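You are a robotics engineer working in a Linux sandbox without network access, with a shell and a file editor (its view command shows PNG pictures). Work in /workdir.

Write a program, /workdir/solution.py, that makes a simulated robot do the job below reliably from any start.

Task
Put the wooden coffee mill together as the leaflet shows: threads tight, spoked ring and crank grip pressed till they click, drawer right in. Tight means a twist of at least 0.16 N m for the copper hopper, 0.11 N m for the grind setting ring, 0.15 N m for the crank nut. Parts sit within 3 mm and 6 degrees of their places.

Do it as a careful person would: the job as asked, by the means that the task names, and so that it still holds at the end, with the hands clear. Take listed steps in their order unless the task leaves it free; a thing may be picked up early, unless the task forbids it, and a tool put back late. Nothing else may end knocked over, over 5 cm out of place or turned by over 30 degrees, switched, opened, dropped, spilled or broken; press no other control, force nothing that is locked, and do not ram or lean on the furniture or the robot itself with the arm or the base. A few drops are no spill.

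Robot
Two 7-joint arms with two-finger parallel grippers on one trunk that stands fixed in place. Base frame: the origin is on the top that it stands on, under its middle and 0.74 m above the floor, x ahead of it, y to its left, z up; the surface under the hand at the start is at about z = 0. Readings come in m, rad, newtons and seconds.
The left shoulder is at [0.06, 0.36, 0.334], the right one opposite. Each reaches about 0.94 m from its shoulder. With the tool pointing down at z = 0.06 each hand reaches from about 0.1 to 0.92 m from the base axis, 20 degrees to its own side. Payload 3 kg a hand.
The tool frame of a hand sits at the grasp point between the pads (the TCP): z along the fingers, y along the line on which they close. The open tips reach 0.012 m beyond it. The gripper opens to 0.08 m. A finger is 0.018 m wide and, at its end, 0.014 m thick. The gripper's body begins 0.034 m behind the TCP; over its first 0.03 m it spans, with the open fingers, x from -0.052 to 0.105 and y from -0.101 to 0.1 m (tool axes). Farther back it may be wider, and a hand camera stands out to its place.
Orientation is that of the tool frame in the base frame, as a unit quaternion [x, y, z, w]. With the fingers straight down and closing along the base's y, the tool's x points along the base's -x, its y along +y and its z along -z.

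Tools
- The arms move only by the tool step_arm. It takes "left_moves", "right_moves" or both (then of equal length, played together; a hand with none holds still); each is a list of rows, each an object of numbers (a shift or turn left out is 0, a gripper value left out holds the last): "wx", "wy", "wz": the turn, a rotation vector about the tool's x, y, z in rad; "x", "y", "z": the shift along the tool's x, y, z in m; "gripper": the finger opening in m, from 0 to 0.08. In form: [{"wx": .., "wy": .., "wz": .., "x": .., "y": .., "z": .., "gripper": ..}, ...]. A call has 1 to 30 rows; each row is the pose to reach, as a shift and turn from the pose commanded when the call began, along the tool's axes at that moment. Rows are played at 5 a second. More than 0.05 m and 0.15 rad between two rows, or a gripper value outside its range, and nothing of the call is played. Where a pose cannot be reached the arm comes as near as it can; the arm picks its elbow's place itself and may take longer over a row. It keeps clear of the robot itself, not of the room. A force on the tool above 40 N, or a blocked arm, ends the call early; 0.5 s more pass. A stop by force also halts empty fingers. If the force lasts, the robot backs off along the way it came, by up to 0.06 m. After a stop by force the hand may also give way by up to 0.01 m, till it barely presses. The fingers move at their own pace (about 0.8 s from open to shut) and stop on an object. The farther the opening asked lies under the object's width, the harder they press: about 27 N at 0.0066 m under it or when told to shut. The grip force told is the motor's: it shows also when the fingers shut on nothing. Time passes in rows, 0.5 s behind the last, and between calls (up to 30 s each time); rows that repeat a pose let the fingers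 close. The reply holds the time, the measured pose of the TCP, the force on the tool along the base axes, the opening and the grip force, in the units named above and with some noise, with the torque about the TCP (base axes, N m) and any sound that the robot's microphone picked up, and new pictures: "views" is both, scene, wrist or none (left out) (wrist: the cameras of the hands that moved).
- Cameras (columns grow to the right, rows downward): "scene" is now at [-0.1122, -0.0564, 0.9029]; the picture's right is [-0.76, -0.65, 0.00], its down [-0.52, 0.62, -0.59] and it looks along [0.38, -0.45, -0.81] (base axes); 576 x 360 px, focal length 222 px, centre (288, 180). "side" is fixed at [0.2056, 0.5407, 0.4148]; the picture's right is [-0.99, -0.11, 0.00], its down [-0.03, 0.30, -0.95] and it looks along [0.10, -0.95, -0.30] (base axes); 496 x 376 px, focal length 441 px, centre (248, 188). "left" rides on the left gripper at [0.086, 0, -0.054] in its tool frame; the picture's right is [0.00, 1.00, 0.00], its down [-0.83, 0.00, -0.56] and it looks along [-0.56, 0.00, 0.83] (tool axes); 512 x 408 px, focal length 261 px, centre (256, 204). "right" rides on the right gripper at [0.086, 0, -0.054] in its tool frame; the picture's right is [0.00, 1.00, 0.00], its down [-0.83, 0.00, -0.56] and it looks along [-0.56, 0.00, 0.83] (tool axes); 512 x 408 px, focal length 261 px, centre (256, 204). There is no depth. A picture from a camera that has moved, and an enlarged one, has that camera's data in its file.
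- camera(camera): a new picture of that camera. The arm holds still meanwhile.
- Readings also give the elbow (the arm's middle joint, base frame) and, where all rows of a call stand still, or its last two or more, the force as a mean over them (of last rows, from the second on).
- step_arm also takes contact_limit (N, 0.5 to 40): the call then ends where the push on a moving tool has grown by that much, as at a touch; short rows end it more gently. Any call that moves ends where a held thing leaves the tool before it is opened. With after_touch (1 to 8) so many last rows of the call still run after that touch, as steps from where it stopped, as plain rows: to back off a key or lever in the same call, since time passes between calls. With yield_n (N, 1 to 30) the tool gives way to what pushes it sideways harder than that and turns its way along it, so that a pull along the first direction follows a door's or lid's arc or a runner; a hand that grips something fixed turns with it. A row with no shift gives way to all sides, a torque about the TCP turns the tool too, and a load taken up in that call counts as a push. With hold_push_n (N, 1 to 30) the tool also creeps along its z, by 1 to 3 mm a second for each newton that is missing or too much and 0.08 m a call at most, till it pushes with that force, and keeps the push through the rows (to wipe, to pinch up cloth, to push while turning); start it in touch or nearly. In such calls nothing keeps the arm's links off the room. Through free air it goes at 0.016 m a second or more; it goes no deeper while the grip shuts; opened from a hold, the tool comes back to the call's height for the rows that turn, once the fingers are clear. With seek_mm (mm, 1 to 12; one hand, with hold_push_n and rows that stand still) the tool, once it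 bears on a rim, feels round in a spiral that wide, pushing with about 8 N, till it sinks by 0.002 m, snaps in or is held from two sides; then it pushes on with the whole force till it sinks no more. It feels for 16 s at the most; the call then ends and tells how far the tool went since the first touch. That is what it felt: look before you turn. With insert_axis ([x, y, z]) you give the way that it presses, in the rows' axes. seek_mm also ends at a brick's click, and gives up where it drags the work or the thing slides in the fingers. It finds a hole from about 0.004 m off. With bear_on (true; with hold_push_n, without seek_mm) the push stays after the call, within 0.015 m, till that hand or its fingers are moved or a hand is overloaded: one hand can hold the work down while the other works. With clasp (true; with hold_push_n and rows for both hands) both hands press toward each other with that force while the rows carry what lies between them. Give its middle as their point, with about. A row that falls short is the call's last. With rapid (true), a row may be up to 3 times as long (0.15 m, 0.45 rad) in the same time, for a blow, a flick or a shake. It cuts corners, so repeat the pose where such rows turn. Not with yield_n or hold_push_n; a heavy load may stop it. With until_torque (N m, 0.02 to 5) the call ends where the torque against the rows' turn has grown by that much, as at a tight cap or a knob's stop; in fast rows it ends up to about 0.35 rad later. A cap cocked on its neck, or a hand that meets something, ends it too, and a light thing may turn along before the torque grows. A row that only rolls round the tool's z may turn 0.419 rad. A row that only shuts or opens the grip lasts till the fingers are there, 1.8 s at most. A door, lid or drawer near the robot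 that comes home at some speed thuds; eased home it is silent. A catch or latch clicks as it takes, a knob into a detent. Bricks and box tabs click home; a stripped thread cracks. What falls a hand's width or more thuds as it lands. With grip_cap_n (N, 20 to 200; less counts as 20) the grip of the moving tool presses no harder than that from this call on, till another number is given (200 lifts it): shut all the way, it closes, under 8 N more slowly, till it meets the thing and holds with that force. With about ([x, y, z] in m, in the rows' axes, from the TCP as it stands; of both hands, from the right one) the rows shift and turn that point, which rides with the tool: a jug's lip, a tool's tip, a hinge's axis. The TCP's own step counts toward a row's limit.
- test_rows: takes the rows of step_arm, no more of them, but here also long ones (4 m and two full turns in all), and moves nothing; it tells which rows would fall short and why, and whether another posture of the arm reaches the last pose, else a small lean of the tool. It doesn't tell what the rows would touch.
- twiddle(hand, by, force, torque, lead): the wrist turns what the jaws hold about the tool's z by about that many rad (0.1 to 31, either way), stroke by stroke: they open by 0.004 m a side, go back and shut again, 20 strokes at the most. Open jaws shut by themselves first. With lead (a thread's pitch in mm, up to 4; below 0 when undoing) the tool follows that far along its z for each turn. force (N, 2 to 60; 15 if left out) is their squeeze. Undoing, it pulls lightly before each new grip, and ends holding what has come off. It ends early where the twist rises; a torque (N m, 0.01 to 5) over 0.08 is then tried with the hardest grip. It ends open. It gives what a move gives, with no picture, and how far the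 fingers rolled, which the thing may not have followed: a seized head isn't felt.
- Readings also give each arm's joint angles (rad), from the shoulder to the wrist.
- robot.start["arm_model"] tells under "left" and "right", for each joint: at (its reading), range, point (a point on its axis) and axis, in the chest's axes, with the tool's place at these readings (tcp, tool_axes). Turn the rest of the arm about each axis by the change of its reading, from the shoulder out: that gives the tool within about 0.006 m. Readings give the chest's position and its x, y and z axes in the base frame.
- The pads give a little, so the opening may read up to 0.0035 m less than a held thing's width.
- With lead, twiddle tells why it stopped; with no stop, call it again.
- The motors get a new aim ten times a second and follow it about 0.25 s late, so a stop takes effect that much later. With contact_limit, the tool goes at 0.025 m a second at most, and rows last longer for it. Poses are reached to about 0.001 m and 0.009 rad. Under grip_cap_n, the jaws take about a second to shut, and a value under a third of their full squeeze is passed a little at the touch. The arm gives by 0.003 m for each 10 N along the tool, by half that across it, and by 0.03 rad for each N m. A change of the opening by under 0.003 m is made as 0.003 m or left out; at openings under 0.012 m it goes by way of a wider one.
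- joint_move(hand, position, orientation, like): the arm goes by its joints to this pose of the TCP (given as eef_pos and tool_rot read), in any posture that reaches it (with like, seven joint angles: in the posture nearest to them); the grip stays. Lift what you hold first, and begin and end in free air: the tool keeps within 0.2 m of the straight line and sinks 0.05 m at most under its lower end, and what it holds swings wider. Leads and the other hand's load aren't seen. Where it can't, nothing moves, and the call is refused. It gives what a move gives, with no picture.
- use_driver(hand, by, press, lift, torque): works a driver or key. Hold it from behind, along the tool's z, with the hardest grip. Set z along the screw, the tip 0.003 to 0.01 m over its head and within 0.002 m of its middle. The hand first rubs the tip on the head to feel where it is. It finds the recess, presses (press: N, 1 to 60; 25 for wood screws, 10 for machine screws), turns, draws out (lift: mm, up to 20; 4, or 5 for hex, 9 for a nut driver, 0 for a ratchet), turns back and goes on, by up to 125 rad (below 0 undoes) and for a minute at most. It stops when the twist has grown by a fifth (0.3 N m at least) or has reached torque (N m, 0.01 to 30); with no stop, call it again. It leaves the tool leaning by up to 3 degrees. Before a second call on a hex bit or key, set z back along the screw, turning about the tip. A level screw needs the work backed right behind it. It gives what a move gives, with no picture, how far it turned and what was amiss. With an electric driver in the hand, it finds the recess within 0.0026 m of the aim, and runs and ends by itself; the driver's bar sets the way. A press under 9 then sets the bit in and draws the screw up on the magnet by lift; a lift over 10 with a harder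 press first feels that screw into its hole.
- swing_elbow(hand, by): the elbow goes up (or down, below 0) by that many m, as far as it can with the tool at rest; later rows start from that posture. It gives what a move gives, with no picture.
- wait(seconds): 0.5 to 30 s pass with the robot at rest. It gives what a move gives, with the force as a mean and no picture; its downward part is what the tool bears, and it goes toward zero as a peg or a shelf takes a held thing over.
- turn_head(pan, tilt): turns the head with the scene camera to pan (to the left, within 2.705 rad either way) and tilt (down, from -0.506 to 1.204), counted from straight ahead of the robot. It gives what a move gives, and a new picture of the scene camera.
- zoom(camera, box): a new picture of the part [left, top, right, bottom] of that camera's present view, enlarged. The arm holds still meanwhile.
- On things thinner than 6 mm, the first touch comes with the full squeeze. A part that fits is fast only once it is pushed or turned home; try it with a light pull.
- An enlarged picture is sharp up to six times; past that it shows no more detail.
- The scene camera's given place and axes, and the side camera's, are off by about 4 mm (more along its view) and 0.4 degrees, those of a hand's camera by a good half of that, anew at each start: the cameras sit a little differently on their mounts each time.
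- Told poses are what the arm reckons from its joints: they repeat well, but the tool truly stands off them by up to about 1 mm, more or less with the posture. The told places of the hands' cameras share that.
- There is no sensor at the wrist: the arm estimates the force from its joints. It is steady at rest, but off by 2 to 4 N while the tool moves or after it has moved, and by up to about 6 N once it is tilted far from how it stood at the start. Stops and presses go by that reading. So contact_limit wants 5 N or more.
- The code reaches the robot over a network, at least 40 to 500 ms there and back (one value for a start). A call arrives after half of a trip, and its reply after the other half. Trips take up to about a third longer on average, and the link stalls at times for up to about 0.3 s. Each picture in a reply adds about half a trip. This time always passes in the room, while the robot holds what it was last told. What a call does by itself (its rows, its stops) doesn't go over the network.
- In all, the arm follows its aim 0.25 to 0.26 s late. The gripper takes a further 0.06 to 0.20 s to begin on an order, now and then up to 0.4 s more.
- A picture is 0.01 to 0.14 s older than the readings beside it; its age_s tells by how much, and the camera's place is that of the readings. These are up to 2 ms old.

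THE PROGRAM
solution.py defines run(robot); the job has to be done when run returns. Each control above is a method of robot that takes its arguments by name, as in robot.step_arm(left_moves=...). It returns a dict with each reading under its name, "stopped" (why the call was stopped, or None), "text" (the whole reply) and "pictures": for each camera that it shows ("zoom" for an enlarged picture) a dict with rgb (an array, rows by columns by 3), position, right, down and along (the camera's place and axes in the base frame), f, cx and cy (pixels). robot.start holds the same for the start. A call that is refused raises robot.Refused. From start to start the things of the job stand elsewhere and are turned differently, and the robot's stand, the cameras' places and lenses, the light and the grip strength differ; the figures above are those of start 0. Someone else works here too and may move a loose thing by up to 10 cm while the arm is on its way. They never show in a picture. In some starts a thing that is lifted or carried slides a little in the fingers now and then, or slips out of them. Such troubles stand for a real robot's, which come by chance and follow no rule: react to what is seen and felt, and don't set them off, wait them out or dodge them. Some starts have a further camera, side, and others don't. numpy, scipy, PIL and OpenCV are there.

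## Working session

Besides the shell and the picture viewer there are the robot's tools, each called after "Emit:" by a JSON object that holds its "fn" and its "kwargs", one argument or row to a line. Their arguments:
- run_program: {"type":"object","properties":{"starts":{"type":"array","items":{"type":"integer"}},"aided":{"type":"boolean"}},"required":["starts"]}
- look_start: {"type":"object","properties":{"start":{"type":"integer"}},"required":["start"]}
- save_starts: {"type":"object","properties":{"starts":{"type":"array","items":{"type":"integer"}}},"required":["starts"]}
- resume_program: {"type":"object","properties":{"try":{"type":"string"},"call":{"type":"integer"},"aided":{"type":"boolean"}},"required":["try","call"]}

Start 0 reads:
t: 0.0
left_eef_pos: [0.5538, -0.0831, 0.3208]
left_tool_rot: [0.0, 1.0, 0.0, 0.0]
left_wrist_force: [0.0, 0.0, 0.0]
left_wrist_torque: [0.0, 0.0, 0.0]
left_width: 0.0801
left_finger_force: 0.0
left_joint angles: [0.646, 0.365, 0.101, 1.604, -0.038, 1.175, 0.756]
left_elbow: [0.2061, 0.239, 0.5999]
right_eef_pos: [0.3495, -0.4715, 0.2928]
right_tool_rot: [0.0, 1.0, 0.0, 0.0]
right_wrist_force: [0.0, 0.0, 0.0]
right_wrist_torque: [0.0, 0.0, 0.0]
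right_width: 0.0801
right_finger_force: 0.1
right_joint angles: [0.054, -0.794, -0.422, 2.827, -0.335, 1.087, -0.089]
right_elbow: [-0.111, -0.4031, 0.6089]
chest position: [0.0001, -0.0, 0.334]
chest axes: [[1.0, 0.0, 0.0], [0.0, 1.0, 0.0], [0.0, 0.0, 1.0]]
head pan, tilt: [-0.869, 0.942]
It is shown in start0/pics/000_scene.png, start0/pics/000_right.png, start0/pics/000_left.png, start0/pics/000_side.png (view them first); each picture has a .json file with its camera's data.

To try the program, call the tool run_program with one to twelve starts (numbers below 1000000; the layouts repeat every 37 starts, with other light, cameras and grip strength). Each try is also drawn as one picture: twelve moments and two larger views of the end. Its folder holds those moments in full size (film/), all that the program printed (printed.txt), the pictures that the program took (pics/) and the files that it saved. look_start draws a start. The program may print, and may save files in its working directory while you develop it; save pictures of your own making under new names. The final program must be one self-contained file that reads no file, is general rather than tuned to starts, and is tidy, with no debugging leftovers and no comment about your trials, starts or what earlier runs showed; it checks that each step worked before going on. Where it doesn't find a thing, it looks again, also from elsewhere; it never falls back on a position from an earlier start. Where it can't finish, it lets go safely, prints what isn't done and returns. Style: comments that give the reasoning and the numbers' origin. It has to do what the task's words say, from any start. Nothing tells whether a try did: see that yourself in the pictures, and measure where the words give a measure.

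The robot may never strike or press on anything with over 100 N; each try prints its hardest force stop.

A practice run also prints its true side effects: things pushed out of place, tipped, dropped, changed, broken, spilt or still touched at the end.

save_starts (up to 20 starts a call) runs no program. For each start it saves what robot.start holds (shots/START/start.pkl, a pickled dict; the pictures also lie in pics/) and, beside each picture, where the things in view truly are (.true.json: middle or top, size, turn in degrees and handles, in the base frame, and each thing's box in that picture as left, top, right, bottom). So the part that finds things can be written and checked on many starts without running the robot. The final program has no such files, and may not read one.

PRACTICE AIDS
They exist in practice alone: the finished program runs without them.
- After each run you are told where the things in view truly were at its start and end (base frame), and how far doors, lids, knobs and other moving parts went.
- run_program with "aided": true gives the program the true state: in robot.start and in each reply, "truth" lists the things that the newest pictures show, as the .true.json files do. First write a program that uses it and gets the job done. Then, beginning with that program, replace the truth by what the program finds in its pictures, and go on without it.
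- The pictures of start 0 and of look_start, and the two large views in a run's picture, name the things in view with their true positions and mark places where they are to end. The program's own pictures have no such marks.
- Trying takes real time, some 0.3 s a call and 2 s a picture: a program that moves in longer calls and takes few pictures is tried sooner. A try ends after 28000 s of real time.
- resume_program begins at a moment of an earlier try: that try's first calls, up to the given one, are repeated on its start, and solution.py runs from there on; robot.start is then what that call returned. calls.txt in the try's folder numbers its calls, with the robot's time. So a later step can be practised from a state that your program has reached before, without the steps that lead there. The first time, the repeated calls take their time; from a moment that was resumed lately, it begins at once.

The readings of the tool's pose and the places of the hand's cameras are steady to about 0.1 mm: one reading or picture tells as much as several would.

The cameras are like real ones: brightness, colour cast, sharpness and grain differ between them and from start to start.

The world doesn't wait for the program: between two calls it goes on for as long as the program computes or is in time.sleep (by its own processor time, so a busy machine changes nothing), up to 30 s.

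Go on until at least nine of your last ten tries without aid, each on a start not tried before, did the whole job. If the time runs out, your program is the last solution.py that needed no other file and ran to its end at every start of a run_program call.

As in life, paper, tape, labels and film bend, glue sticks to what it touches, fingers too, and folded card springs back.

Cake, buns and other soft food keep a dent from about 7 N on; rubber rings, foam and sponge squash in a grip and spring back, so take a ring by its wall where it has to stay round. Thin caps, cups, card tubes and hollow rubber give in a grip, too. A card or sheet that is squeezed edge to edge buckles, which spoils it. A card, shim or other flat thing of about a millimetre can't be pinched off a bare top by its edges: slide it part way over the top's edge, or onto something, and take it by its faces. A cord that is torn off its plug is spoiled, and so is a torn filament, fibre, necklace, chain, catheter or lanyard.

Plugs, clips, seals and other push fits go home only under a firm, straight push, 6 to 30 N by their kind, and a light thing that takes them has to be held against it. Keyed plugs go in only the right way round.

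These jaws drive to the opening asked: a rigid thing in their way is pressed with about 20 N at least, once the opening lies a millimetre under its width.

```bash
cd /workdir; ls -laR . | head -50; for f in start0/pics/*.json; do echo $f; cat $f; echo; done; nproc; free -g; python3 --version
```

```text
.:
total 16
drwxr-xr-x  4 agent agent 4096 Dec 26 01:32 .
drwxr-xr-x 22 root  root  4096 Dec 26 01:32 ..
drwxr-xr-x  2 agent agent 4096 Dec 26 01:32 pics
drwxr-xr-x  3 agent agent 4096 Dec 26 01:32 start0

./pics:
total 8
drwxr-xr-x 2 agent agent 4096 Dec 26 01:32 .
drwxr-xr-x 4 agent agent 4096 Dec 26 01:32 ..

./start0:
total 12
drwxr-xr-x 3 agent agent 4096 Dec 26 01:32 .
drwxr-xr-x 4 agent agent 4096 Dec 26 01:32 ..
drwxr-xr-x 2 agent agent 4096 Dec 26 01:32 pics

./start0/pics:
total 1248
drwxr-xr-x 2 agent agent   4096 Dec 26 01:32 .
drwxr-xr-x 3 agent agent   4096 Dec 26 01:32 ..
-rw-r--r-- 1 agent agent    194 Jan  1  1970 000_left.json
-rw-r--r-- 1 agent agent 299748 Jan  1  1970 000_left.png
-rw-r--r-- 1 agent agent    198 Jan  1  1970 000_right.json
-rw-r--r-- 1 agent agent 349110 Jan  1  1970 000_right.png
-rw-r--r-- 1 agent agent    196 Jan  1  1970 000_scene.json
-rw-r--r-- 1 agent agent 307853 Jan  1  1970 000_scene.png
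-rw-r--r-- 1 agent agent    197 Jan  1  1970 000_side.json
-rw-r--r-- 1 agent agent 283905 Jan  1  1970 000_side.png
start0/pics/000_left.json
{"position": [0.4669, -0.0834, 0.3754], "right": [0.0, 1.0, -0.0034], "down": [0.8271, 0.0018, 0.5621], "along": [0.5621, -0.0028, -0.8271], "f": 261.3, "cx": 256.0, "cy": 204.0, "age_s": 0.023}
start0/pics/000_right.json
{"position": [0.2645, -0.4718, 0.3477], "right": [-0.0003, 1.0, -0.0029], "down": [0.8269, 0.0019, 0.5623], "along": [0.5623, -0.0022, -0.8269], "f": 261.3, "cx": 256.0, "cy": 204.0, "age_s": 0.049}
start0/pics/000_scene.json
{"position": [-0.1122, -0.0564, 0.9029], "right": [-0.7633, -0.646, 0.0], "down": [-0.5224, 0.6173, -0.5883], "along": [0.38, -0.449, -0.8087], "f": 222.4, "cx": 288.0, "cy": 180.0, "age_s": 0.02}
start0/pics/000_side.json
{"position": [0.2056, 0.5407, 0.4148], "right": [-0.9944, -0.1054, 0.0], "down": [-0.032, 0.3017, -0.9529], "along": [0.1005, -0.9475, -0.3034], "f": 441.3, "cx": 248.0, "cy": 188.0, "age_s": 0.04}
2
               total        used        free      shared  buff/cache   available
Mem:               3           0           3           0           0           3
Swap:              0           0           0
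Python 3.13.15
```

View /workdir/start0/pics/000_scene.png

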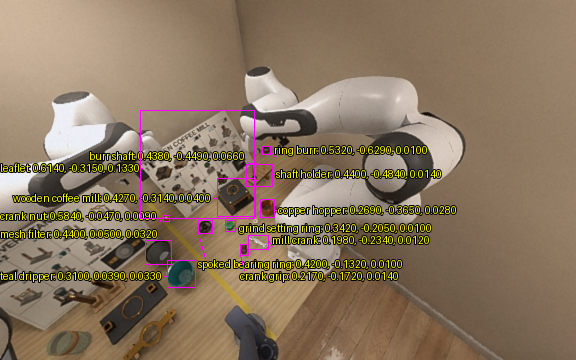

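View /workdir/start0/pics/000_right.png

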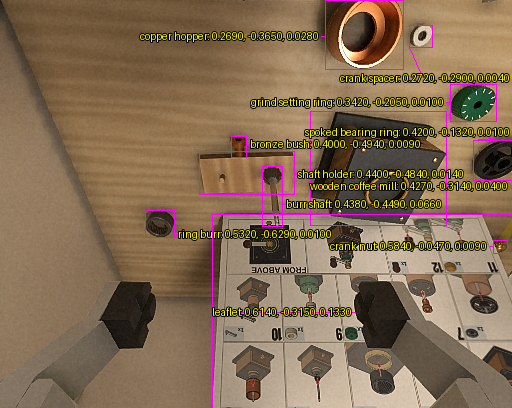

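View /workdir/start0/pics/000_left.png

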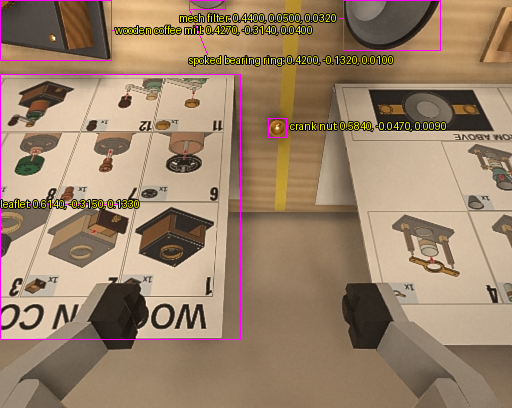

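View /workdir/start0/pics/000_side.png

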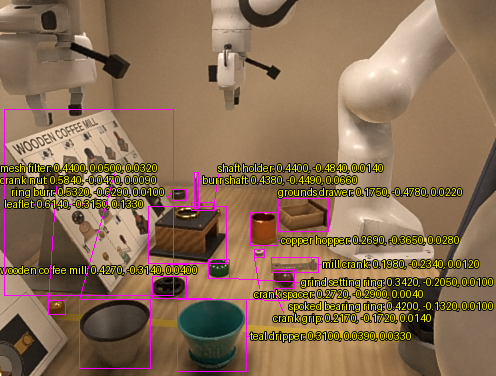

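Emit:
{"fn": "save_starts", "kwargs": {
  "starts": [0,1,2,3,4,5,6,7,8,9,10,11,12,13,14,15,16,17,18,19]
}}

```text
shots/0: start.pkl, pics/000_scene.true.json, pics/000_right.true.json, pics/000_left.true.json, pics/000_side.true.json
shots/1: start.pkl, pics/000_scene.true.json, pics/000_right.true.json, pics/000_left.true.json, pics/000_side.true.json
shots/2: start.pkl, pics/000_scene.true.json, pics/000_right.true.json, pics/000_left.true.json, pics/000_side.true.json
shots/3: start.pkl, pics/000_scene.true.json, pics/000_right.true.json, pics/000_left.true.json, pics/000_side.true.json
shots/4: start.pkl, pics/000_scene.true.json, pics/000_right.true.json, pics/000_left.true.json, pics/000_side.true.json
shots/5: start.pkl, pics/000_scene.true.json, pics/000_right.true.json, pics/000_left.true.json, pics/000_side.true.json
shots/6: start.pkl, pics/000_scene.true.json, pics/000_right.true.json, pics/000_left.true.json, pics/000_side.true.json
shots/7: start.pkl, pics/000_scene.true.json, pics/000_right.true.json, pics/000_left.true.json, pics/000_side.true.json
shots/8: start.pkl, pics/000_scene.true.json, pics/000_right.true.json, pics/000_left.true.json, pics/000_side.true.json
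shots/9: start.pkl, pics/000_scene.true.json, pics/000_right.true.json, pics/000_left.true.json, pics/000_side.true.json
shots/10: start.pkl, pics/000_scene.true.json, pics/000_right.true.json, pics/000_left.true.json, pics/000_side.true.json
shots/11: start.pkl, pics/000_scene.true.json, pics/000_right.true.json, pics/000_left.true.json, pics/000_side.true.json
shots/12: start.pkl, pics/000_scene.true.json, pics/000_right.true.json, pics/000_left.true.json, pics/000_side.true.json
shots/13: start.pkl, pics/000_scene.true.json, pics/000_right.true.json, pics/000_left.true.json, pics/000_side.true.json
shots/14: start.pkl, pics/000_scene.true.json, pics/000_right.true.json, pics/000_left.true.json, pics/000_side.true.json
shots/15: start.pkl, pics/000_scene.true.json, pics/000_right.true.json, pics/000_left.true.json, pics/000_side.true.json
shots/16: start.pkl, pics/000_scene.true.json, pics/000_right.true.json, pics/000_left.true.json, pics/000_side.true.json
shots/17: start.pkl, pics/000_scene.true.json, pics/000_right.true.json, pics/000_left.true.json, pics/000_side.true.json
shots/18: start.pkl, pics/000_scene.true.json, pics/000_right.true.json, pics/000_left.true.json, pics/000_side.true.json
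shots/19: start.pkl, pics/000_scene.true.json, pics/000_right.true.json, pics/000_left.true.json, pics/000_side.true.json
```

Emit:
{"fn": "look_start", "kwargs": {
  "start": 1
}}

```text
t: 0.0
left_eef_pos: [0.6628, 0.0482, 0.2982]
left_tool_rot: [-0.002, 1.0, 0.0, 0.0]
left_wrist_force: [0.0, 0.0, 0.0]
left_wrist_torque: [0.0, 0.0, 0.0]
left_width: 0.0799
left_finger_force: 0.1
left_joint angles: [0.361, 0.433, 0.14, 1.562, -0.063, 1.152, 0.517]
left_elbow: [0.249, 0.276, 0.5862]
right_eef_pos: [0.4508, -0.3152, 0.2787]
right_tool_rot: [0.003, 1.0, 0.003, 0.001]
right_wrist_force: [0.0, 0.0, 0.0]
right_wrist_torque: [0.0, 0.0, 0.0]
right_width: 0.0799
right_finger_force: 0.1
right_joint angles: [0.038, -0.405, 0.073, 2.637, 0.044, 0.908, 0.084]
right_elbow: [0.011, -0.356, 0.6571]
chest position: [0.0001, -0.0001, 0.3341]
chest axes: [[1.0, 0.0, 0.0], [0.0, 1.0, 0.0], [0.0, 0.0, 1.0]]
head pan, tilt: [-0.433, 1.145]
pictures: runs/002_start1/pics/000_scene.png, runs/002_start1/pics/000_right.png, runs/002_start1/pics/000_left.png, runs/002_start1/pics/000_side.png
```

```bash
cd /workdir; for f in shots/0/pics/*.true.json; do echo $f; cat $f; echo; done; python3 -c "
import pickle
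d=pickle.load(open('shots/0/start.pkl','rb'))
for k,v in d.items():
    if k=='pictures':
        for c,p in v.items(): print(c,{kk:(vv.shape if kk=='rgb' else vv) for kk,vv in p.items()})
    else: print(k,repr(v))
"; pip list 2>/dev/null
```

```text
shots/0/pics/000_left.true.json
{"time_s": 0.0, "things": [{"name": "wooden coffee mill", "centre": [0.427, -0.314, 0.04], "size": [0.13, 0.13, 0.08], "yaw": -98.0, "tilt": 0, "foot_top_z": [0.0, 0.08], "box": [0, 0, 111, 60]}, {"name": "grounds drawer", "centre": [0.175, -0.478, 0.022], "size": [0.088, 0.114, 0.044], "yaw": -62.0, "tilt": 0, "foot_top_z": [0.0, 0.044]}, {"name": "ring burr", "centre": [0.532, -0.629, 0.01], "size": [0.042, 0.042, 0.02], "yaw": -7.0, "tilt": 0, "foot_top_z": [0.0, 0.02]}, {"name": "burr shaft", "centre": [0.438, -0.449, 0.066], "size": [0.028, 0.028, 0.125], "yaw": -88.0, "tilt": 0, "foot_top_z": [0.004, 0.129]}, {"name": "bronze bush", "centre": [0.4, -0.494, 0.009], "size": [0.02, 0.019, 0.023], "yaw": 92.0, "tilt": 80, "foot_top_z": [-0.003, 0.02]}, {"name": "crank spacer", "centre": [0.272, -0.29, 0.004], "size": [0.02, 0.019, 0.009], "yaw": -151.0, "tilt": 0, "foot_top_z": [0.0, 0.009]}, {"name": "mill crank", "centre": [0.198, -0.234, 0.012], "size": [0.09, 0.018, 0.023], "yaw": -168.0, "tilt": 0, "foot_top_z": [0.0, 0.023]}, {"name": "copper hopper", "centre": [0.269, -0.365, 0.028], "size": [0.059, 0.059, 0.055], "yaw": -86.0, "tilt": 0, "foot_top_z": [0.0, 0.055]}, {"name": "spoked bearing ring", "centre": [0.42, -0.132, 0.01], "size": [0.059, 0.059, 0.02], "yaw": -140.0, "tilt": 0, "foot_top_z": [0.0, 0.02], "box": [189, 0, 225, 9]}, {"name": "grind setting ring", "centre": [0.342, -0.205, 0.01], "size": [0.04, 0.038, 0.02], "yaw": -88.0, "tilt": 0, "foot_top_z": [0.0, 0.02]}, {"name":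 "crank nut", "centre": [0.584, -0.047, 0.009], "size": [0.025, 0.024, 0.018], "yaw": 166.0, "tilt": 0, "foot_top_z": [0.0, 0.019], "box": [268, 118, 286, 137]}, {"name": "crank grip", "centre": [0.217, -0.172, 0.014], "size": [0.029, 0.029, 0.037], "yaw": -129.0, "tilt": 84, "foot_top_z": [-0.008, 0.036]}, {"name": "shaft holder", "centre": [0.44, -0.484, 0.014], "size": [0.13, 0.056, 0.028], "yaw": -88.0, "tilt": 0, "foot_top_z": [0.0, 0.028]}, {"name": "leaflet", "centre": [0.614, -0.315, 0.133], "size": [0.42, 0.193, 0.265], "yaw": -90.0, "tilt": 0, "foot_top_z": [0.0, 0.265], "box": [0, 74, 240, 339]}, {"name": "mesh filter", "centre": [0.44, 0.05, 0.032], "size": [0.091, 0.091, 0.064], "yaw": -90.0, "tilt": 0, "foot_top_z": [0.0, 0.064], "box": [343, 0, 440, 50]}, {"name": "teal dripper", "centre": [0.31, 0.039, 0.033], "size": [0.092, 0.092, 0.067], "yaw": -90.0, "tilt": 0, "foot_top_z": [0.0, 0.067]}]}
shots/0/pics/000_right.true.json
{"time_s": 0.0, "things": [{"name": "wooden coffee mill", "centre": [0.427, -0.314, 0.04], "size": [0.13, 0.13, 0.08], "yaw": -98.0, "tilt": 0, "foot_top_z": [0.0, 0.08], "box": [310, 111, 446, 225]}, {"name": "grounds drawer", "centre": [0.175, -0.478, 0.022], "size": [0.088, 0.114, 0.044], "yaw": -62.0, "tilt": 0, "foot_top_z": [0.0, 0.044]}, {"name": "ring burr", "centre": [0.532, -0.629, 0.01], "size": [0.042, 0.042, 0.02], "yaw": -7.0, "tilt": 0, "foot_top_z": [0.0, 0.02], "box": [145, 210, 174, 237]}, {"name": "burr shaft", "centre": [0.438, -0.449, 0.066], "size": [0.028, 0.028, 0.125], "yaw": -88.0, "tilt": 0, "foot_top_z": [0.004, 0.129], "box": [262, 166, 282, 226]}, {"name": "bronze bush", "centre": [0.4, -0.494, 0.009], "size": [0.02, 0.019, 0.023], "yaw": 92.0, "tilt": 80, "foot_top_z": [-0.003, 0.02], "box": [231, 136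, 246, 157]}, {"name": "crank spacer", "centre": [0.272, -0.29, 0.004], "size": [0.02, 0.019, 0.009], "yaw": -151.0, "tilt": 0, "foot_top_z": [0.0, 0.009], "box": [409, 25, 432, 47]}, {"name": "mill crank", "centre": [0.198, -0.234, 0.012], "size": [0.09, 0.018, 0.023], "yaw": -168.0, "tilt": 0, "foot_top_z": [0.0, 0.023]}, {"name": "copper hopper", "centre": [0.269, -0.365, 0.028], "size": [0.059, 0.059, 0.055], "yaw": -86.0, "tilt": 0, "foot_top_z": [0.0, 0.055], "box": [325, 0, 403, 69]}, {"name": "spoked bearing ring", "centre": [0.42, -0.132, 0.01], "size": [0.059, 0.059, 0.02], "yaw": -140.0, "tilt": 0, "foot_top_z": [0.0, 0.02], "box": [473, 140, 512, 180]}, {"name": "grind setting ring", "centre": [0.342, -0.205, 0.01], "size": [0.04, 0.038, 0.02], "yaw": -88.0, "tilt": 0, "foot_top_z": [0.0, 0.02], "box": [450, 84, 496, 121]}, {"name": "crank nut", "centre": [0.584, -0.047, 0.009], "size": [0.025, 0.024, 0.018], "yaw": 166.0, "tilt": 0, "foot_top_z": [0.0, 0.019], "box": [493, 240, 507, 253]}, {"name": "crank grip", "centre": [0.217, -0.172, 0.014], "size": [0.029, 0.029, 0.037], "yaw": -129.0, "tilt": 84, "foot_top_z": [-0.008, 0.036]}, {"name": "shaft holder", "centre": [0.44, -0.484, 0.014], "size": [0.13, 0.056, 0.028], "yaw": -88.0, "tilt": 0, "foot_top_z": [0.0, 0.028], "box": [199, 151, 294, 194]}, {"name": "leaflet", "centre": [0.614, -0.315, 0.133], "size": [0.42, 0.193, 0.265], "yaw": -90.0, "tilt": 0, "foot_top_z": [0.0, 0.265], "box": [212, 214, 512, 408]}, {"name": "mesh filter", "centre": [0.44, 0.05, 0.032], "size": [0.091, 0.091, 0.064], "yaw": -90.0, "tilt": 0, "foot_top_z": [0.0, 0.064]}, {"name": "teal dripper", "centre": [0.31, 0.039, 0.033], "size": [0.092, 0.092, 0.067], "yaw": -90.0, "tilt": 0, "foot_top_z": [0.0, 0.067]}]}
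shots/0/pics/000_scene.true.json
{"time_s": 0.0, "things": [{"name": "wooden coffee mill", "centre": [0.427, -0.314, 0.04], "size": [0.13, 0.13, 0.08], "yaw": -98.0, "tilt": 0, "foot_top_z": [0.0, 0.08], "box": [217, 178, 255, 216]}, {"name": "grounds drawer", "centre": [0.175, -0.478, 0.022], "size": [0.088, 0.114, 0.044], "yaw": -62.0, "tilt": 0, "foot_top_z": [0.0, 0.044]}, {"name": "ring burr", "centre": [0.532, -0.629, 0.01], "size": [0.042, 0.042, 0.02], "yaw": -7.0, "tilt": 0, "foot_top_z": [0.0, 0.02], "box": [262, 146, 270, 154]}, {"name": "burr shaft", "centre": [0.438, -0.449, 0.066], "size": [0.028, 0.028, 0.125], "yaw": -88.0, "tilt": 0, "foot_top_z": [0.004, 0.129], "box": [251, 163, 257, 180]}, {"name": "bronze bush", "centre": [0.4, -0.494, 0.009], "size": [0.02, 0.019, 0.023], "yaw": 92.0, "tilt": 80, "foot_top_z": [-0.003, 0.02]}, {"name": "crank spacer", "centre": [0.272, -0.29, 0.004], "size": [0.02, 0.019, 0.009], "yaw": -151.0, "tilt": 0, "foot_top_z": [0.0, 0.009]}, {"name": "mill crank", "centre": [0.198, -0.234, 0.012], "size": [0.09, 0.018, 0.023], "yaw": -168.0, "tilt": 0, "foot_top_z": [0.0, 0.023], "box": [248, 235, 268, 249]}, {"name": "copper hopper", "centre": [0.269, -0.365, 0.028], "size": [0.059, 0.059, 0.055], "yaw": -86.0, "tilt": 0, "foot_top_z": [0.0, 0.055], "box": [260, 199, 274, 217]}, {"name": "spoked bearing ring", "centre": [0.42, -0.132, 0.01], "size": [0.059, 0.059, 0.02], "yaw": -140.0, "tilt": 0, "foot_top_z": [0.0, 0.02], "box": [198, 220, 212, 233]}, {"name": "grind setting ring", "centre": [0.342, -0.205, 0.01], "size": [0.04, 0.038, 0.02], "yaw": -88.0, "tilt": 0, "foot_top_z": [0.0, 0.02], "box": [225, 220, 235, 231]}, {"name": "crank nut", "centre": [0.584, -0.047, 0.009], "size": [0.025, 0.024, 0.018], "yaw": 166.0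, "tilt": 0, "foot_top_z": [0.0, 0.019], "box": [163, 215, 169, 221]}, {"name": "crank grip", "centre": [0.217, -0.172, 0.014], "size": [0.029, 0.029, 0.037], "yaw": -129.0, "tilt": 84, "foot_top_z": [-0.008, 0.036], "box": [240, 244, 248, 255]}, {"name": "shaft holder", "centre": [0.44, -0.484, 0.014], "size": [0.13, 0.056, 0.028], "yaw": -88.0, "tilt": 0, "foot_top_z": [0.0, 0.028], "box": [246, 164, 272, 186]}, {"name": "leaflet", "centre": [0.614, -0.315, 0.133], "size": [0.42, 0.193, 0.265], "yaw": -90.0, "tilt": 0, "foot_top_z": [0.0, 0.265], "box": [140, 110, 254, 218]}, {"name": "mesh filter", "centre": [0.44, 0.05, 0.032], "size": [0.091, 0.091, 0.064], "yaw": -90.0, "tilt": 0, "foot_top_z": [0.0, 0.064], "box": [145, 240, 171, 264]}, {"name": "teal dripper", "centre": [0.31, 0.039, 0.033], "size": [0.092, 0.092, 0.067], "yaw": -90.0, "tilt": 0, "foot_top_z": [0.0, 0.067], "box": [167, 260, 195, 287]}]}
shots/0/pics/000_side.true.json
{"time_s": 0.0, "things": [{"name": "wooden coffee mill", "centre": [0.427, -0.314, 0.04], "size": [0.13, 0.13, 0.08], "yaw": -98.0, "tilt": 0, "foot_top_z": [0.0, 0.08], "box": [148, 206, 226, 263]}, {"name": "grounds drawer", "centre": [0.175, -0.478, 0.022], "size": [0.088, 0.114, 0.044], "yaw": -62.0, "tilt": 0, "foot_top_z": [0.0, 0.044], "box": [278, 198, 328, 231]}, {"name": "ring burr", "centre": [0.532, -0.629, 0.01], "size": [0.042, 0.042, 0.02], "yaw": -7.0, "tilt": 0, "foot_top_z": [0.0, 0.02], "box": [171, 189, 186, 200]}, {"name": "burr shaft", "centre": [0.438, -0.449, 0.066], "size": [0.028, 0.028, 0.125], "yaw": -88.0, "tilt": 0, "foot_top_z": [0.004, 0.129], "box": [194, 172, 198, 208]}, {"name": "bronze bush", "centre": [0.4, -0.494, 0.009], "size": [0.02, 0.019, 0.023], "yaw": 92.0, "tilt": 80, "foot_top_z": [-0.003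, 0.02]}, {"name": "crank spacer", "centre": [0.272, -0.29, 0.004], "size": [0.02, 0.019, 0.009], "yaw": -151.0, "tilt": 0, "foot_top_z": [0.0, 0.009], "box": [254, 249, 264, 257]}, {"name": "mill crank", "centre": [0.198, -0.234, 0.012], "size": [0.09, 0.018, 0.023], "yaw": -168.0, "tilt": 0, "foot_top_z": [0.0, 0.023], "box": [271, 257, 318, 272]}, {"name": "copper hopper", "centre": [0.269, -0.365, 0.028], "size": [0.059, 0.059, 0.055], "yaw": -86.0, "tilt": 0, "foot_top_z": [0.0, 0.055], "box": [250, 212, 277, 245]}, {"name": "spoked bearing ring", "centre": [0.42, -0.132, 0.01], "size": [0.059, 0.059, 0.02], "yaw": -140.0, "tilt": 0, "foot_top_z": [0.0, 0.02], "box": [152, 276, 186, 298]}, {"name": "grind setting ring", "centre": [0.342, -0.205, 0.01], "size": [0.04, 0.038, 0.02], "yaw": -88.0, "tilt": 0, "foot_top_z": [0.0, 0.02], "box": [208, 259, 229, 278]}, {"name": "crank nut", "centre": [0.584, -0.047, 0.009], "size": [0.025, 0.024, 0.018], "yaw": 166.0, "tilt": 0, "foot_top_z": [0.0, 0.019], "box": [48, 300, 65, 314]}, {"name": "crank grip", "centre": [0.217, -0.172, 0.014], "size": [0.029, 0.029, 0.037], "yaw": -129.0, "tilt": 84, "foot_top_z": [-0.008, 0.036], "box": [273, 269, 294, 288]}, {"name": "shaft holder", "centre": [0.44, -0.484, 0.014], "size": [0.13, 0.056, 0.028], "yaw": -88.0, "tilt": 0, "foot_top_z": [0.0, 0.028], "box": [191, 202, 214, 210]}, {"name": "leaflet", "centre": [0.614, -0.315, 0.133], "size": [0.42, 0.193, 0.265], "yaw": -90.0, "tilt": 0, "foot_top_z": [0.0, 0.265], "box": [4, 109, 173, 295]}, {"name": "mesh filter", "centre": [0.44, 0.05, 0.032], "size": [0.091, 0.091, 0.064], "yaw": -90.0, "tilt": 0, "foot_top_z": [0.0, 0.064], "box": [79, 299, 150, 368]}, {"name": "teal dripper", "centre": [0.31, 0.039, 0.033], "size": [0.092, 0.092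, 0.067], "yaw": -90.0, "tilt": 0, "foot_top_z": [0.0, 0.067], "box": [177, 299, 246, 371]}]}
stopped None
text 't: 0.0\nleft_eef_pos: [0.5538, -0.0831, 0.3208]\nleft_tool_rot: [0.0, 1.0, 0.0, 0.0]\nleft_wrist_force: [0.0, 0.0, 0.0]\nleft_wrist_torque: [0.0, 0.0, 0.0]\nleft_width: 0.0801\nleft_finger_force: 0.0\nleft_joint angles: [0.646, 0.365, 0.101, 1.604, -0.038, 1.175, 0.756]\nleft_elbow: [0.2061, 0.239, 0.5999]\nright_eef_pos: [0.3495, -0.4715, 0.2928]\nright_tool_rot: [0.0, 1.0, 0.0, 0.0]\nright_wrist_force: [0.0, 0.0, 0.0]\nright_wrist_torque: [0.0, 0.0, 0.0]\nright_width: 0.0801\nright_finger_force: 0.1\nright_joint angles: [0.054, -0.794, -0.422, 2.827, -0.335, 1.087, -0.089]\nright_elbow: [-0.111, -0.4031, 0.6089]\nchest position: [0.0001, -0.0, 0.334]\nchest axes: [[1.0, 0.0, 0.0], [0.0, 1.0, 0.0], [0.0, 0.0, 1.0]]\nhead pan, tilt: [-0.869, 0.942]'
t 0.0
left_eef_pos [0.5538, -0.0831, 0.3208]
left_tool_rot [0.0, 1.0, 0.0, 0.0]
left_wrist_force [0.0, 0.0, 0.0]
left_wrist_torque [0.0, 0.0, 0.0]
left_width 0.0801
left_finger_force 0.0
left_joint angles [0.646, 0.365, 0.101, 1.604, -0.038, 1.175, 0.756]
left_elbow [0.2061, 0.239, 0.5999]
right_eef_pos [0.3495, -0.4715, 0.2928]
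right_tool_rot [0.0, 1.0, 0.0, 0.0]
right_wrist_force [0.0, 0.0, 0.0]
right_wrist_torque [0.0, 0.0, 0.0]
right_width 0.0801
right_finger_force 0.1
right_joint angles [0.054, -0.794, -0.422, 2.827, -0.335, 1.087, -0.089]
right_elbow [-0.111, -0.4031, 0.6089]
chest position [0.0001, -0.0, 0.334]
chest axes [[1.0, 0.0, 0.0], [0.0, 1.0, 0.0], [0.0, 0.0, 1.0]]
head pan, tilt [-0.869, 0.942]
scene {'position': array([-0.1122, -0.0564,  0.9029]), 'right': array([-0.7633, -0.646 ,  0.    ]), 'down': array([-0.5224,  0.6173, -0.5883]), 'along': array([ 0.38  , -0.449 , -0.8087]), 'f': 222.4, 'cx': 288.0, 'cy': 180.0, 'age_s': 0.02, 'rgb': (360, 576, 3)}
right {'position': array([ 0.2645, -0.4718,  0.3477]), 'right': array([-3.0e-04,  1.0e+00, -2.9e-03]), 'down': array([0.8269, 0.0019, 0.5623]), 'along': array([ 0.5623, -0.0022, -0.8269]), 'f': 261.3, 'cx': 256.0, 'cy': 204.0, 'age_s': 0.049, 'rgb': (408, 512, 3)}
left {'position': array([ 0.4669, -0.0834,  0.3754]), 'right': array([ 0.    ,  1.    , -0.0034]), 'down': array([0.8271, 0.0018, 0.5621]), 'along': array([ 0.5621, -0.0028, -0.8271]), 'f': 261.3, 'cx': 256.0, 'cy': 204.0, 'age_s': 0.023, 'rgb': (408, 512, 3)}
side {'position': array([0.2056, 0.5407, 0.4148]), 'right': array([-0.9944, -0.1054,  0.    ]), 'down': array([-0.032 ,  0.3017, -0.9529]), 'along': array([ 0.1005, -0.9475, -0.3034]), 'f': 441.3, 'cx': 248.0, 'cy': 188.0, 'age_s': 0.04, 'rgb': (376, 496, 3)}
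arm_model {'left': {'at': [0.64507, 0.3646, 0.10123, 1.60431, -0.0391, 1.17426, 0.75555], 'range': [[-2.86234, 2.86234], [-1.72788, 1.72788], [-2.86234, 2.86234], [0.10472, 3.03687], [-2.86234, 2.86234], [-0.57596, 3.12414], [-3.64774, 2.07694]], 'point': [[0.06, 0.36, 0.0], [0.06, 0.36, 0.0], [0.15, 0.2923, 0.2953], [0.2063, 0.2395, 0.266], [0.4897, -0.0227, 0.1939], [0.4897, -0.0227, 0.1939], [0.5538, -0.0831, 0.0869]], 'axis': [[0.0, 0.0, -1.0], [0.6013, 0.799, 0.0], [-0.2849, 0.2144, -0.9343], [0.6737, 0.7381, -0.036], [-0.6719, 0.6322, 0.3859], [0.6852, 0.7284, -0.0001], [-0.0003, 0.0003, 1.0]], 'slides': [False, False, False, False, False, False, False], 'tcp': [0.5538, -0.0831, -0.0131], 'tool_axes': [[-1.0, -0.0007, -0.0003], [-0.0007, 1.0, -0.0003], [0.0003, -0.0003, -1.0]]}, 'right': {'at': [0.0548, -0.7943, -0.4215, 2.82691, -0.33598, 1.08699, -0.08954], 'range': [[-2.86234, 2.86234], [-1.72788, 1.72788], [-2.86234, 2.86234], [0.10472, 3.03687], [-2.86234, 2.86234], [-0.57596, 3.12414], [-3.64774, 2.07694]], 'point': [[0.06, -0.36, 0.0], [0.06, -0.36, 0.0], [-0.1651, -0.3723, 0.2215], [-0.1106, -0.4031, 0.2752], [0.2617, -0.4636, 0.1657], [0.2617, -0.4636, 0.1657], [0.3494, -0.4714, 0.0587]], 'axis': [[0.0, 0.0, 1.0], [-0.0547, 0.9985, 0.0], [-0.7123, -0.039, 0.7008], [0.2364, 0.9268, 0.2919], [0.8819, -0.0785, -0.4648], [0.0887, 0.9961, 0.0], [0.0003, 0.0, -1.0]], 'slides': [False, False, False, False, False, False, False], 'tcp': [0.3495, -0.4714, -0.0413], 'tool_axes': [[-1.0, -0.0007, -0.0003], [-0.0007, 1.0, 0.0], [0.0003, 0.0, -1.0]]}}
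```

View /workdir/runs/002_start1/pics/000_scene.png

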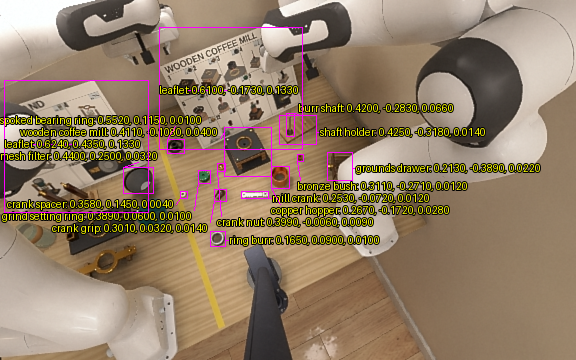

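View /workdir/runs/002_start1/pics/000_right.png

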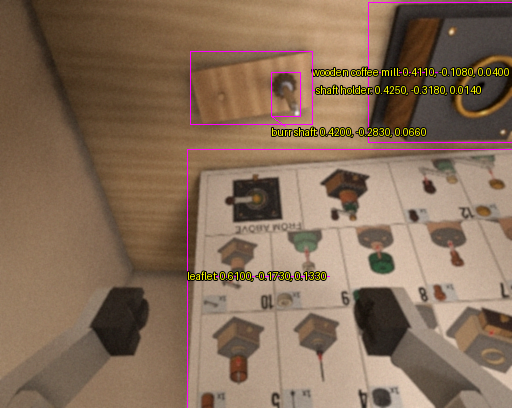

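Emit:
{"fn": "save_starts", "kwargs": {
  "starts": [20,21,22,23,24,25,26,27,28,29,30,31,32,33,34,35,36]
}}

```text
shots/20: start.pkl, pics/000_scene.true.json, pics/000_right.true.json, pics/000_left.true.json, pics/000_side.true.json
shots/21: start.pkl, pics/000_scene.true.json, pics/000_right.true.json, pics/000_left.true.json, pics/000_side.true.json
shots/22: start.pkl, pics/000_scene.true.json, pics/000_right.true.json, pics/000_left.true.json, pics/000_side.true.json
shots/23: start.pkl, pics/000_scene.true.json, pics/000_right.true.json, pics/000_left.true.json, pics/000_side.true.json
shots/24: start.pkl, pics/000_scene.true.json, pics/000_right.true.json, pics/000_left.true.json, pics/000_side.true.json
shots/25: start.pkl, pics/000_scene.true.json, pics/000_right.true.json, pics/000_left.true.json, pics/000_side.true.json
shots/26: start.pkl, pics/000_scene.true.json, pics/000_right.true.json, pics/000_left.true.json, pics/000_side.true.json
shots/27: start.pkl, pics/000_scene.true.json, pics/000_right.true.json, pics/000_left.true.json, pics/000_side.true.json
shots/28: start.pkl, pics/000_scene.true.json, pics/000_right.true.json, pics/000_left.true.json, pics/000_side.true.json
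shots/29: start.pkl, pics/000_scene.true.json, pics/000_right.true.json, pics/000_left.true.json, pics/000_side.true.json
shots/30: start.pkl, pics/000_scene.true.json, pics/000_right.true.json, pics/000_left.true.json, pics/000_side.true.json
shots/31: start.pkl, pics/000_scene.true.json, pics/000_right.true.json, pics/000_left.true.json, pics/000_side.true.json
shots/32: start.pkl, pics/000_scene.true.json, pics/000_right.true.json, pics/000_left.true.json, pics/000_side.true.json
shots/33: start.pkl, pics/000_scene.true.json, pics/000_right.true.json, pics/000_left.true.json, pics/000_side.true.json
shots/34: start.pkl, pics/000_scene.true.json, pics/000_right.true.json, pics/000_left.true.json, pics/000_side.true.json
shots/35: start.pkl, pics/000_scene.true.json, pics/000_right.true.json, pics/000_left.true.json, pics/000_side.true.json
shots/36: start.pkl, pics/000_scene.true.json, pics/000_right.true.json, pics/000_left.true.json, pics/000_side.true.json
```

```bash
cd /workdir; cat > stats.py <<'E'
import json,pickle,glob,numpy as np,collections
T=collections.defaultdict(list)
for s in range(37):
    try: th=json.load(open(f'shots/{s}/pics/000_scene.true.json'))['things']
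    except Exception as e: print(s,e); continue
    d=pickle.load(open(f'shots/{s}/start.pkl','rb'))
    print(s,list(d['pictures']),d['left_eef_pos'],d['right_eef_pos'],[round(p['f']) for p in d['pictures'].values()],[p['rgb'].shape for p in d['pictures'].values()], d['pictures']['scene']['position'], len(th))
    for t in th: T[t['name']].append((s,t))
for n,l in T.items():
    print(n,len(l))
    for s,t in l: print('   ',s,t['centre'],t['size'],t['yaw'],t['tilt'],t['foot_top_z'])
E
python3 stats.py > stats.txt; head -37 stats.txt; grep -v '^ ' stats.txt | tail -n +38; python3 -c "import cv2,scipy,numpy,PIL;print(cv2.__version__,scipy.__version__,numpy.__version__,PIL.__version__)"; python3 -c "import torch" ; python3 -c "import sklearn"; python3 -c "import matplotlib"; which gcc g++ cc
```

```text
0 ['scene', 'right', 'left', 'side'] [0.5538, -0.0831, 0.3208] [0.3495, -0.4715, 0.2928] [222, 261, 261, 441] [(360, 576, 3), (408, 512, 3), (408, 512, 3), (376, 496, 3)] [-0.1122 -0.0564  0.9029] 16
1 ['scene', 'right', 'left', 'side'] [0.6628, 0.0482, 0.2982] [0.4508, -0.3152, 0.2787] [280, 261, 261, 486] [(360, 576, 3), (408, 512, 3), (408, 512, 3), (376, 496, 3)] [-0.1052 -0.0254  0.8892] 16
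2 ['scene', 'right', 'left', 'side'] [0.5491, -0.1075, 0.2858] [0.4625, -0.4871, 0.3201] [217, 261, 261, 459] [(360, 576, 3), (408, 512, 3), (408, 512, 3), (376, 496, 3)] [-0.1204 -0.0588  0.8993] 16
3 ['scene', 'right', 'left', 'side'] [0.5295, 0.08, 0.3517] [0.4536, -0.3561, 0.2855] [254, 261, 261, 474] [(360, 576, 3), (408, 512, 3), (408, 512, 3), (376, 496, 3)] [-0.1015 -0.025   0.8892] 16
4 ['scene', 'right', 'left', 'side'] [0.5462, 0.0852, 0.3144] [0.4194, -0.3711, 0.3442] [216, 261, 261, 431] [(360, 576, 3), (408, 512, 3), (408, 512, 3), (376, 496, 3)] [-0.0997 -0.0097  0.8897] 16
5 ['scene', 'right', 'left', 'side'] [0.5199, -0.0351, 0.2933] [0.4176, -0.5016, 0.2715] [286, 261, 261, 516] [(360, 576, 3), (408, 512, 3), (408, 512, 3), (376, 496, 3)] [-0.1269 -0.0473  0.887 ] 16
6 ['scene', 'right', 'left', 'side'] [0.5943, -0.0095, 0.2785] [0.5033, -0.4451, 0.2615] [270, 261, 261, 432] [(360, 576, 3), (408, 512, 3), (408, 512, 3), (376, 496, 3)] [-0.1009 -0.0189  0.8906] 16
7 ['scene', 'right', 'left', 'side'] [0.6383, -0.0096, 0.3659] [0.3969, -0.3789, 0.2721] [239, 261, 261, 468] [(360, 576, 3), (408, 512, 3), (408, 512, 3), (376, 496, 3)] [-0.0975 -0.0036  0.891 ] 14
8 ['scene', 'right', 'left', 'side'] [0.6801, 0.1386, 0.3067] [0.5127, -0.351, 0.2683] [258, 261, 261, 486] [(360, 576, 3), (408, 512, 3), (408, 512, 3), (376, 496, 3)] [-0.1103 -0.038   0.891 ] 16
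9 ['scene', 'right', 'left', 'side'] [0.5167, -0.0234, 0.3493] [0.4847, -0.4454, 0.2775] [215, 261, 261, 457] [(360, 576, 3), (408, 512, 3), (408, 512, 3), (376, 496, 3)] [-0.1004 -0.0222  0.8919] 16
10 ['scene', 'right', 'left', 'side'] [0.5515, 0.0494, 0.2655] [0.4191, -0.461, 0.3717] [242, 261, 261, 453] [(360, 576, 3), (408, 512, 3), (408, 512, 3), (376, 496, 3)] [-0.1035 -0.03    0.8922] 16
11 ['scene', 'right', 'left', 'side'] [0.5582, -0.0437, 0.3607] [0.3723, -0.4221, 0.3591] [289, 261, 261, 422] [(360, 576, 3), (408, 512, 3), (408, 512, 3), (376, 496, 3)] [-0.1106 -0.043   0.8938] 16
12 ['scene', 'right', 'left', 'side'] [0.5836, -0.0616, 0.3386] [0.4408, -0.4817, 0.3276] [283, 261, 261, 507] [(360, 576, 3), (408, 512, 3), (408, 512, 3), (376, 496, 3)] [-0.1002 -0.017   0.8907] 15
13 ['scene', 'right', 'left', 'side'] [0.5196, -0.0846, 0.2863] [0.0667, -0.6679, 0.3263] [242, 261, 261, 516] [(360, 576, 3), (408, 512, 3), (408, 512, 3), (376, 496, 3)] [-0.1316 -0.0575  0.8924] 16
14 ['scene', 'right', 'left', 'side'] [0.5583, 0.0902, 0.3463] [0.4368, -0.3723, 0.336] [298, 261, 261, 516] [(360, 576, 3), (408, 512, 3), (408, 512, 3), (376, 496, 3)] [-0.0985 -0.014   0.8915] 16
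15 ['scene', 'right', 'left', 'side'] [0.5833, 0.0802, 0.3496] [0.5319, -0.3247, 0.3126] [215, 261, 261, 447] [(360, 576, 3), (408, 512, 3), (408, 512, 3), (376, 496, 3)] [-0.0981 -0.0145  0.892 ] 16
16 ['scene', 'right', 'left', 'side'] [0.4856, -0.0004, 0.3396] [0.4108, -0.3804, 0.3127] [275, 261, 261, 516] [(360, 576, 3), (408, 512, 3), (408, 512, 3), (376, 496, 3)] [-0.1005 -0.0234  0.8922] 16
17 ['scene', 'right', 'left', 'side'] [0.5658, -0.0132, 0.3569] [0.2908, -0.4478, 0.3564] [231, 261, 261, 516] [(360, 576, 3), (408, 512, 3), (408, 512, 3), (376, 496, 3)] [-0.1025 -0.03    0.8931] 16
18 ['scene', 'right', 'left', 'side'] [0.4841, -0.0244, 0.2988] [0.4492, -0.4537, 0.3671] [293, 261, 261, 461] [(360, 576, 3), (408, 512, 3), (408, 512, 3), (376, 496, 3)] [-0.1017 -0.017   0.8894] 16
19 ['scene', 'right', 'left', 'side'] [0.5858, 0.0277, 0.2904] [0.3672, -0.316, 0.3119] [215, 261, 261, 516] [(360, 576, 3), (408, 512, 3), (408, 512, 3), (376, 496, 3)] [-0.0977 -0.008   0.8913] 16
20 ['scene', 'right', 'left', 'side'] [0.4849, -0.0104, 0.3285] [0.4547, -0.4944, 0.3007] [269, 261, 261, 491] [(360, 576, 3), (408, 512, 3), (408, 512, 3), (376, 496, 3)] [-0.1067 -0.0322  0.8908] 16
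21 ['scene', 'right', 'left', 'side'] [0.5657, 0.0658, 0.2945] [0.5324, -0.396, 0.3447] [234, 261, 261, 453] [(360, 576, 3), (408, 512, 3), (408, 512, 3), (376, 496, 3)] [-0.0984 -0.0186  0.8926] 16
22 ['scene', 'right', 'left', 'side'] [0.5752, 0.0011, 0.3461] [0.5166, -0.3845, 0.3636] [264, 261, 261, 516] [(360, 576, 3), (408, 512, 3), (408, 512, 3), (376, 496, 3)] [-0.1011 -0.0229  0.8915] 15
23 ['scene', 'right', 'left', 'side'] [0.5275, -0.0438, 0.3676] [0.3704, -0.3654, 0.3565] [242, 261, 261, 421] [(360, 576, 3), (408, 512, 3), (408, 512, 3), (376, 496, 3)] [-0.1022 -0.0207  0.89  ] 15
24 ['scene', 'right', 'left', 'side'] [0.6307, 0.0414, 0.2686] [0.4467, -0.4292, 0.2662] [264, 261, 261, 496] [(360, 576, 3), (408, 512, 3), (408, 512, 3), (376, 496, 3)] [-0.1045 -0.0278  0.8906] 16
25 ['scene', 'right', 'left', 'side'] [0.6253, 0.0465, 0.2751] [0.4607, -0.3799, 0.362] [259, 261, 261, 476] [(360, 576, 3), (408, 512, 3), (408, 512, 3), (376, 496, 3)] [-0.1067 -0.026   0.8883] 16
26 ['scene', 'right', 'left', 'side'] [0.5467, 0.1206, 0.3018] [0.4494, -0.3217, 0.3608] [284, 261, 261, 505] [(360, 576, 3), (408, 512, 3), (408, 512, 3), (376, 496, 3)] [-0.1023 -0.0105  0.8879] 16
27 ['scene', 'right', 'left', 'side'] [0.5781, 0.074, 0.2786] [0.4715, -0.3737, 0.3226] [233, 261, 261, 448] [(360, 576, 3), (408, 512, 3), (408, 512, 3), (376, 496, 3)] [-0.1004 -0.0096  0.8891] 16
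28 ['scene', 'right', 'left', 'side'] [0.6673, 0.0009, 0.2831] [0.4057, -0.4163, 0.321] [242, 261, 261, 468] [(360, 576, 3), (408, 512, 3), (408, 512, 3), (376, 496, 3)] [-0.1015 -0.0083  0.8881] 15
29 ['scene', 'right', 'left', 'side'] [0.5572, -0.0537, 0.2818] [0.4264, -0.5177, 0.3289] [243, 261, 261, 470] [(360, 576, 3), (408, 512, 3), (408, 512, 3), (376, 496, 3)] [-0.1015 -0.0289  0.8935] 16
30 ['scene', 'right', 'left', 'side'] [0.6047, 0.1952, 0.3432] [0.4867, -0.3072, 0.296] [215, 261, 261, 516] [(360, 576, 3), (408, 512, 3), (408, 512, 3), (376, 496, 3)] [-0.0989 -0.0048  0.8899] 16
31 ['scene', 'right', 'left', 'side'] [0.5171, 0.0096, 0.3641] [0.4681, -0.3656, 0.3437] [231, 261, 261, 453] [(360, 576, 3), (408, 512, 3), (408, 512, 3), (376, 496, 3)] [-0.1001 -0.0175  0.8909] 15
32 ['scene', 'right', 'left', 'side'] [0.6315, -0.0567, 0.2937] [0.3056, -0.469, 0.3533] [227, 261, 261, 516] [(360, 576, 3), (408, 512, 3), (408, 512, 3), (376, 496, 3)] [-0.1104 -0.036   0.89  ] 16
33 ['scene', 'right', 'left', 'side'] [0.5723, -0.0835, 0.3171] [0.3573, -0.4522, 0.3038] [266, 261, 261, 446] [(360, 576, 3), (408, 512, 3), (408, 512, 3), (376, 496, 3)] [-0.1    -0.0184  0.8912] 16
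34 ['scene', 'right', 'left', 'side'] [0.5162, 0.0169, 0.3382] [0.4252, -0.3798, 0.2643] [259, 261, 261, 504] [(360, 576, 3), (408, 512, 3), (408, 512, 3), (376, 496, 3)] [-0.0977 -0.0053  0.8909] 16
35 ['scene', 'right', 'left', 'side'] [0.6519, 0.0336, 0.3148] [0.4248, -0.4812, 0.3715] [220, 261, 261, 516] [(360, 576, 3), (408, 512, 3), (408, 512, 3), (376, 496, 3)] [-0.098  -0.0214  0.8938] 16
36 ['scene', 'right', 'left', 'side'] [0.6384, 0.029, 0.3394] [0.4153, -0.3539, 0.312] [225, 261, 261, 404] [(360, 576, 3), (408, 512, 3), (408, 512, 3), (376, 496, 3)] [-0.0928 -0.0087  0.8959] 15
wooden coffee mill 37
grounds drawer 37
ring burr 37
burr shaft 37
bronze bush 36
crank spacer 37
mill crank 37
copper hopper 37
spoked bearing ring 37
grind setting ring 37
crank nut 36
crank grip 37
shaft holder 36
leaflet 48
mesh filter 36
teal dripper 18
walnut post 4
4.12.0 1.16.1 2.3.5 12.3.0Traceback (most recent call last):
  File "<string>", line 1, in <module>
    import torch
ModuleNotFoundError: No module named 'torch'
Traceback (most recent call last):
  File "<string>", line 1, in <module>
    import sklearn
ModuleNotFoundError: No module named 'sklearn'
Traceback (most recent call last):
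  File "<string>", line 1, in <module>
    import matplotlib
ModuleNotFoundError: No module named 'matplotlib'
which: no gcc in (/usr/local/sbin:/usr/local/bin:/usr/sbin:/usr/bin:/sbin:/bin)
which: no g++ in (/usr/local/sbin:/usr/local/bin:/usr/sbin:/usr/bin:/sbin:/bin)
which: no cc in (/usr/local/sbin:/usr/local/bin:/usr/sbin:/usr/bin:/sbin:/bin)
```

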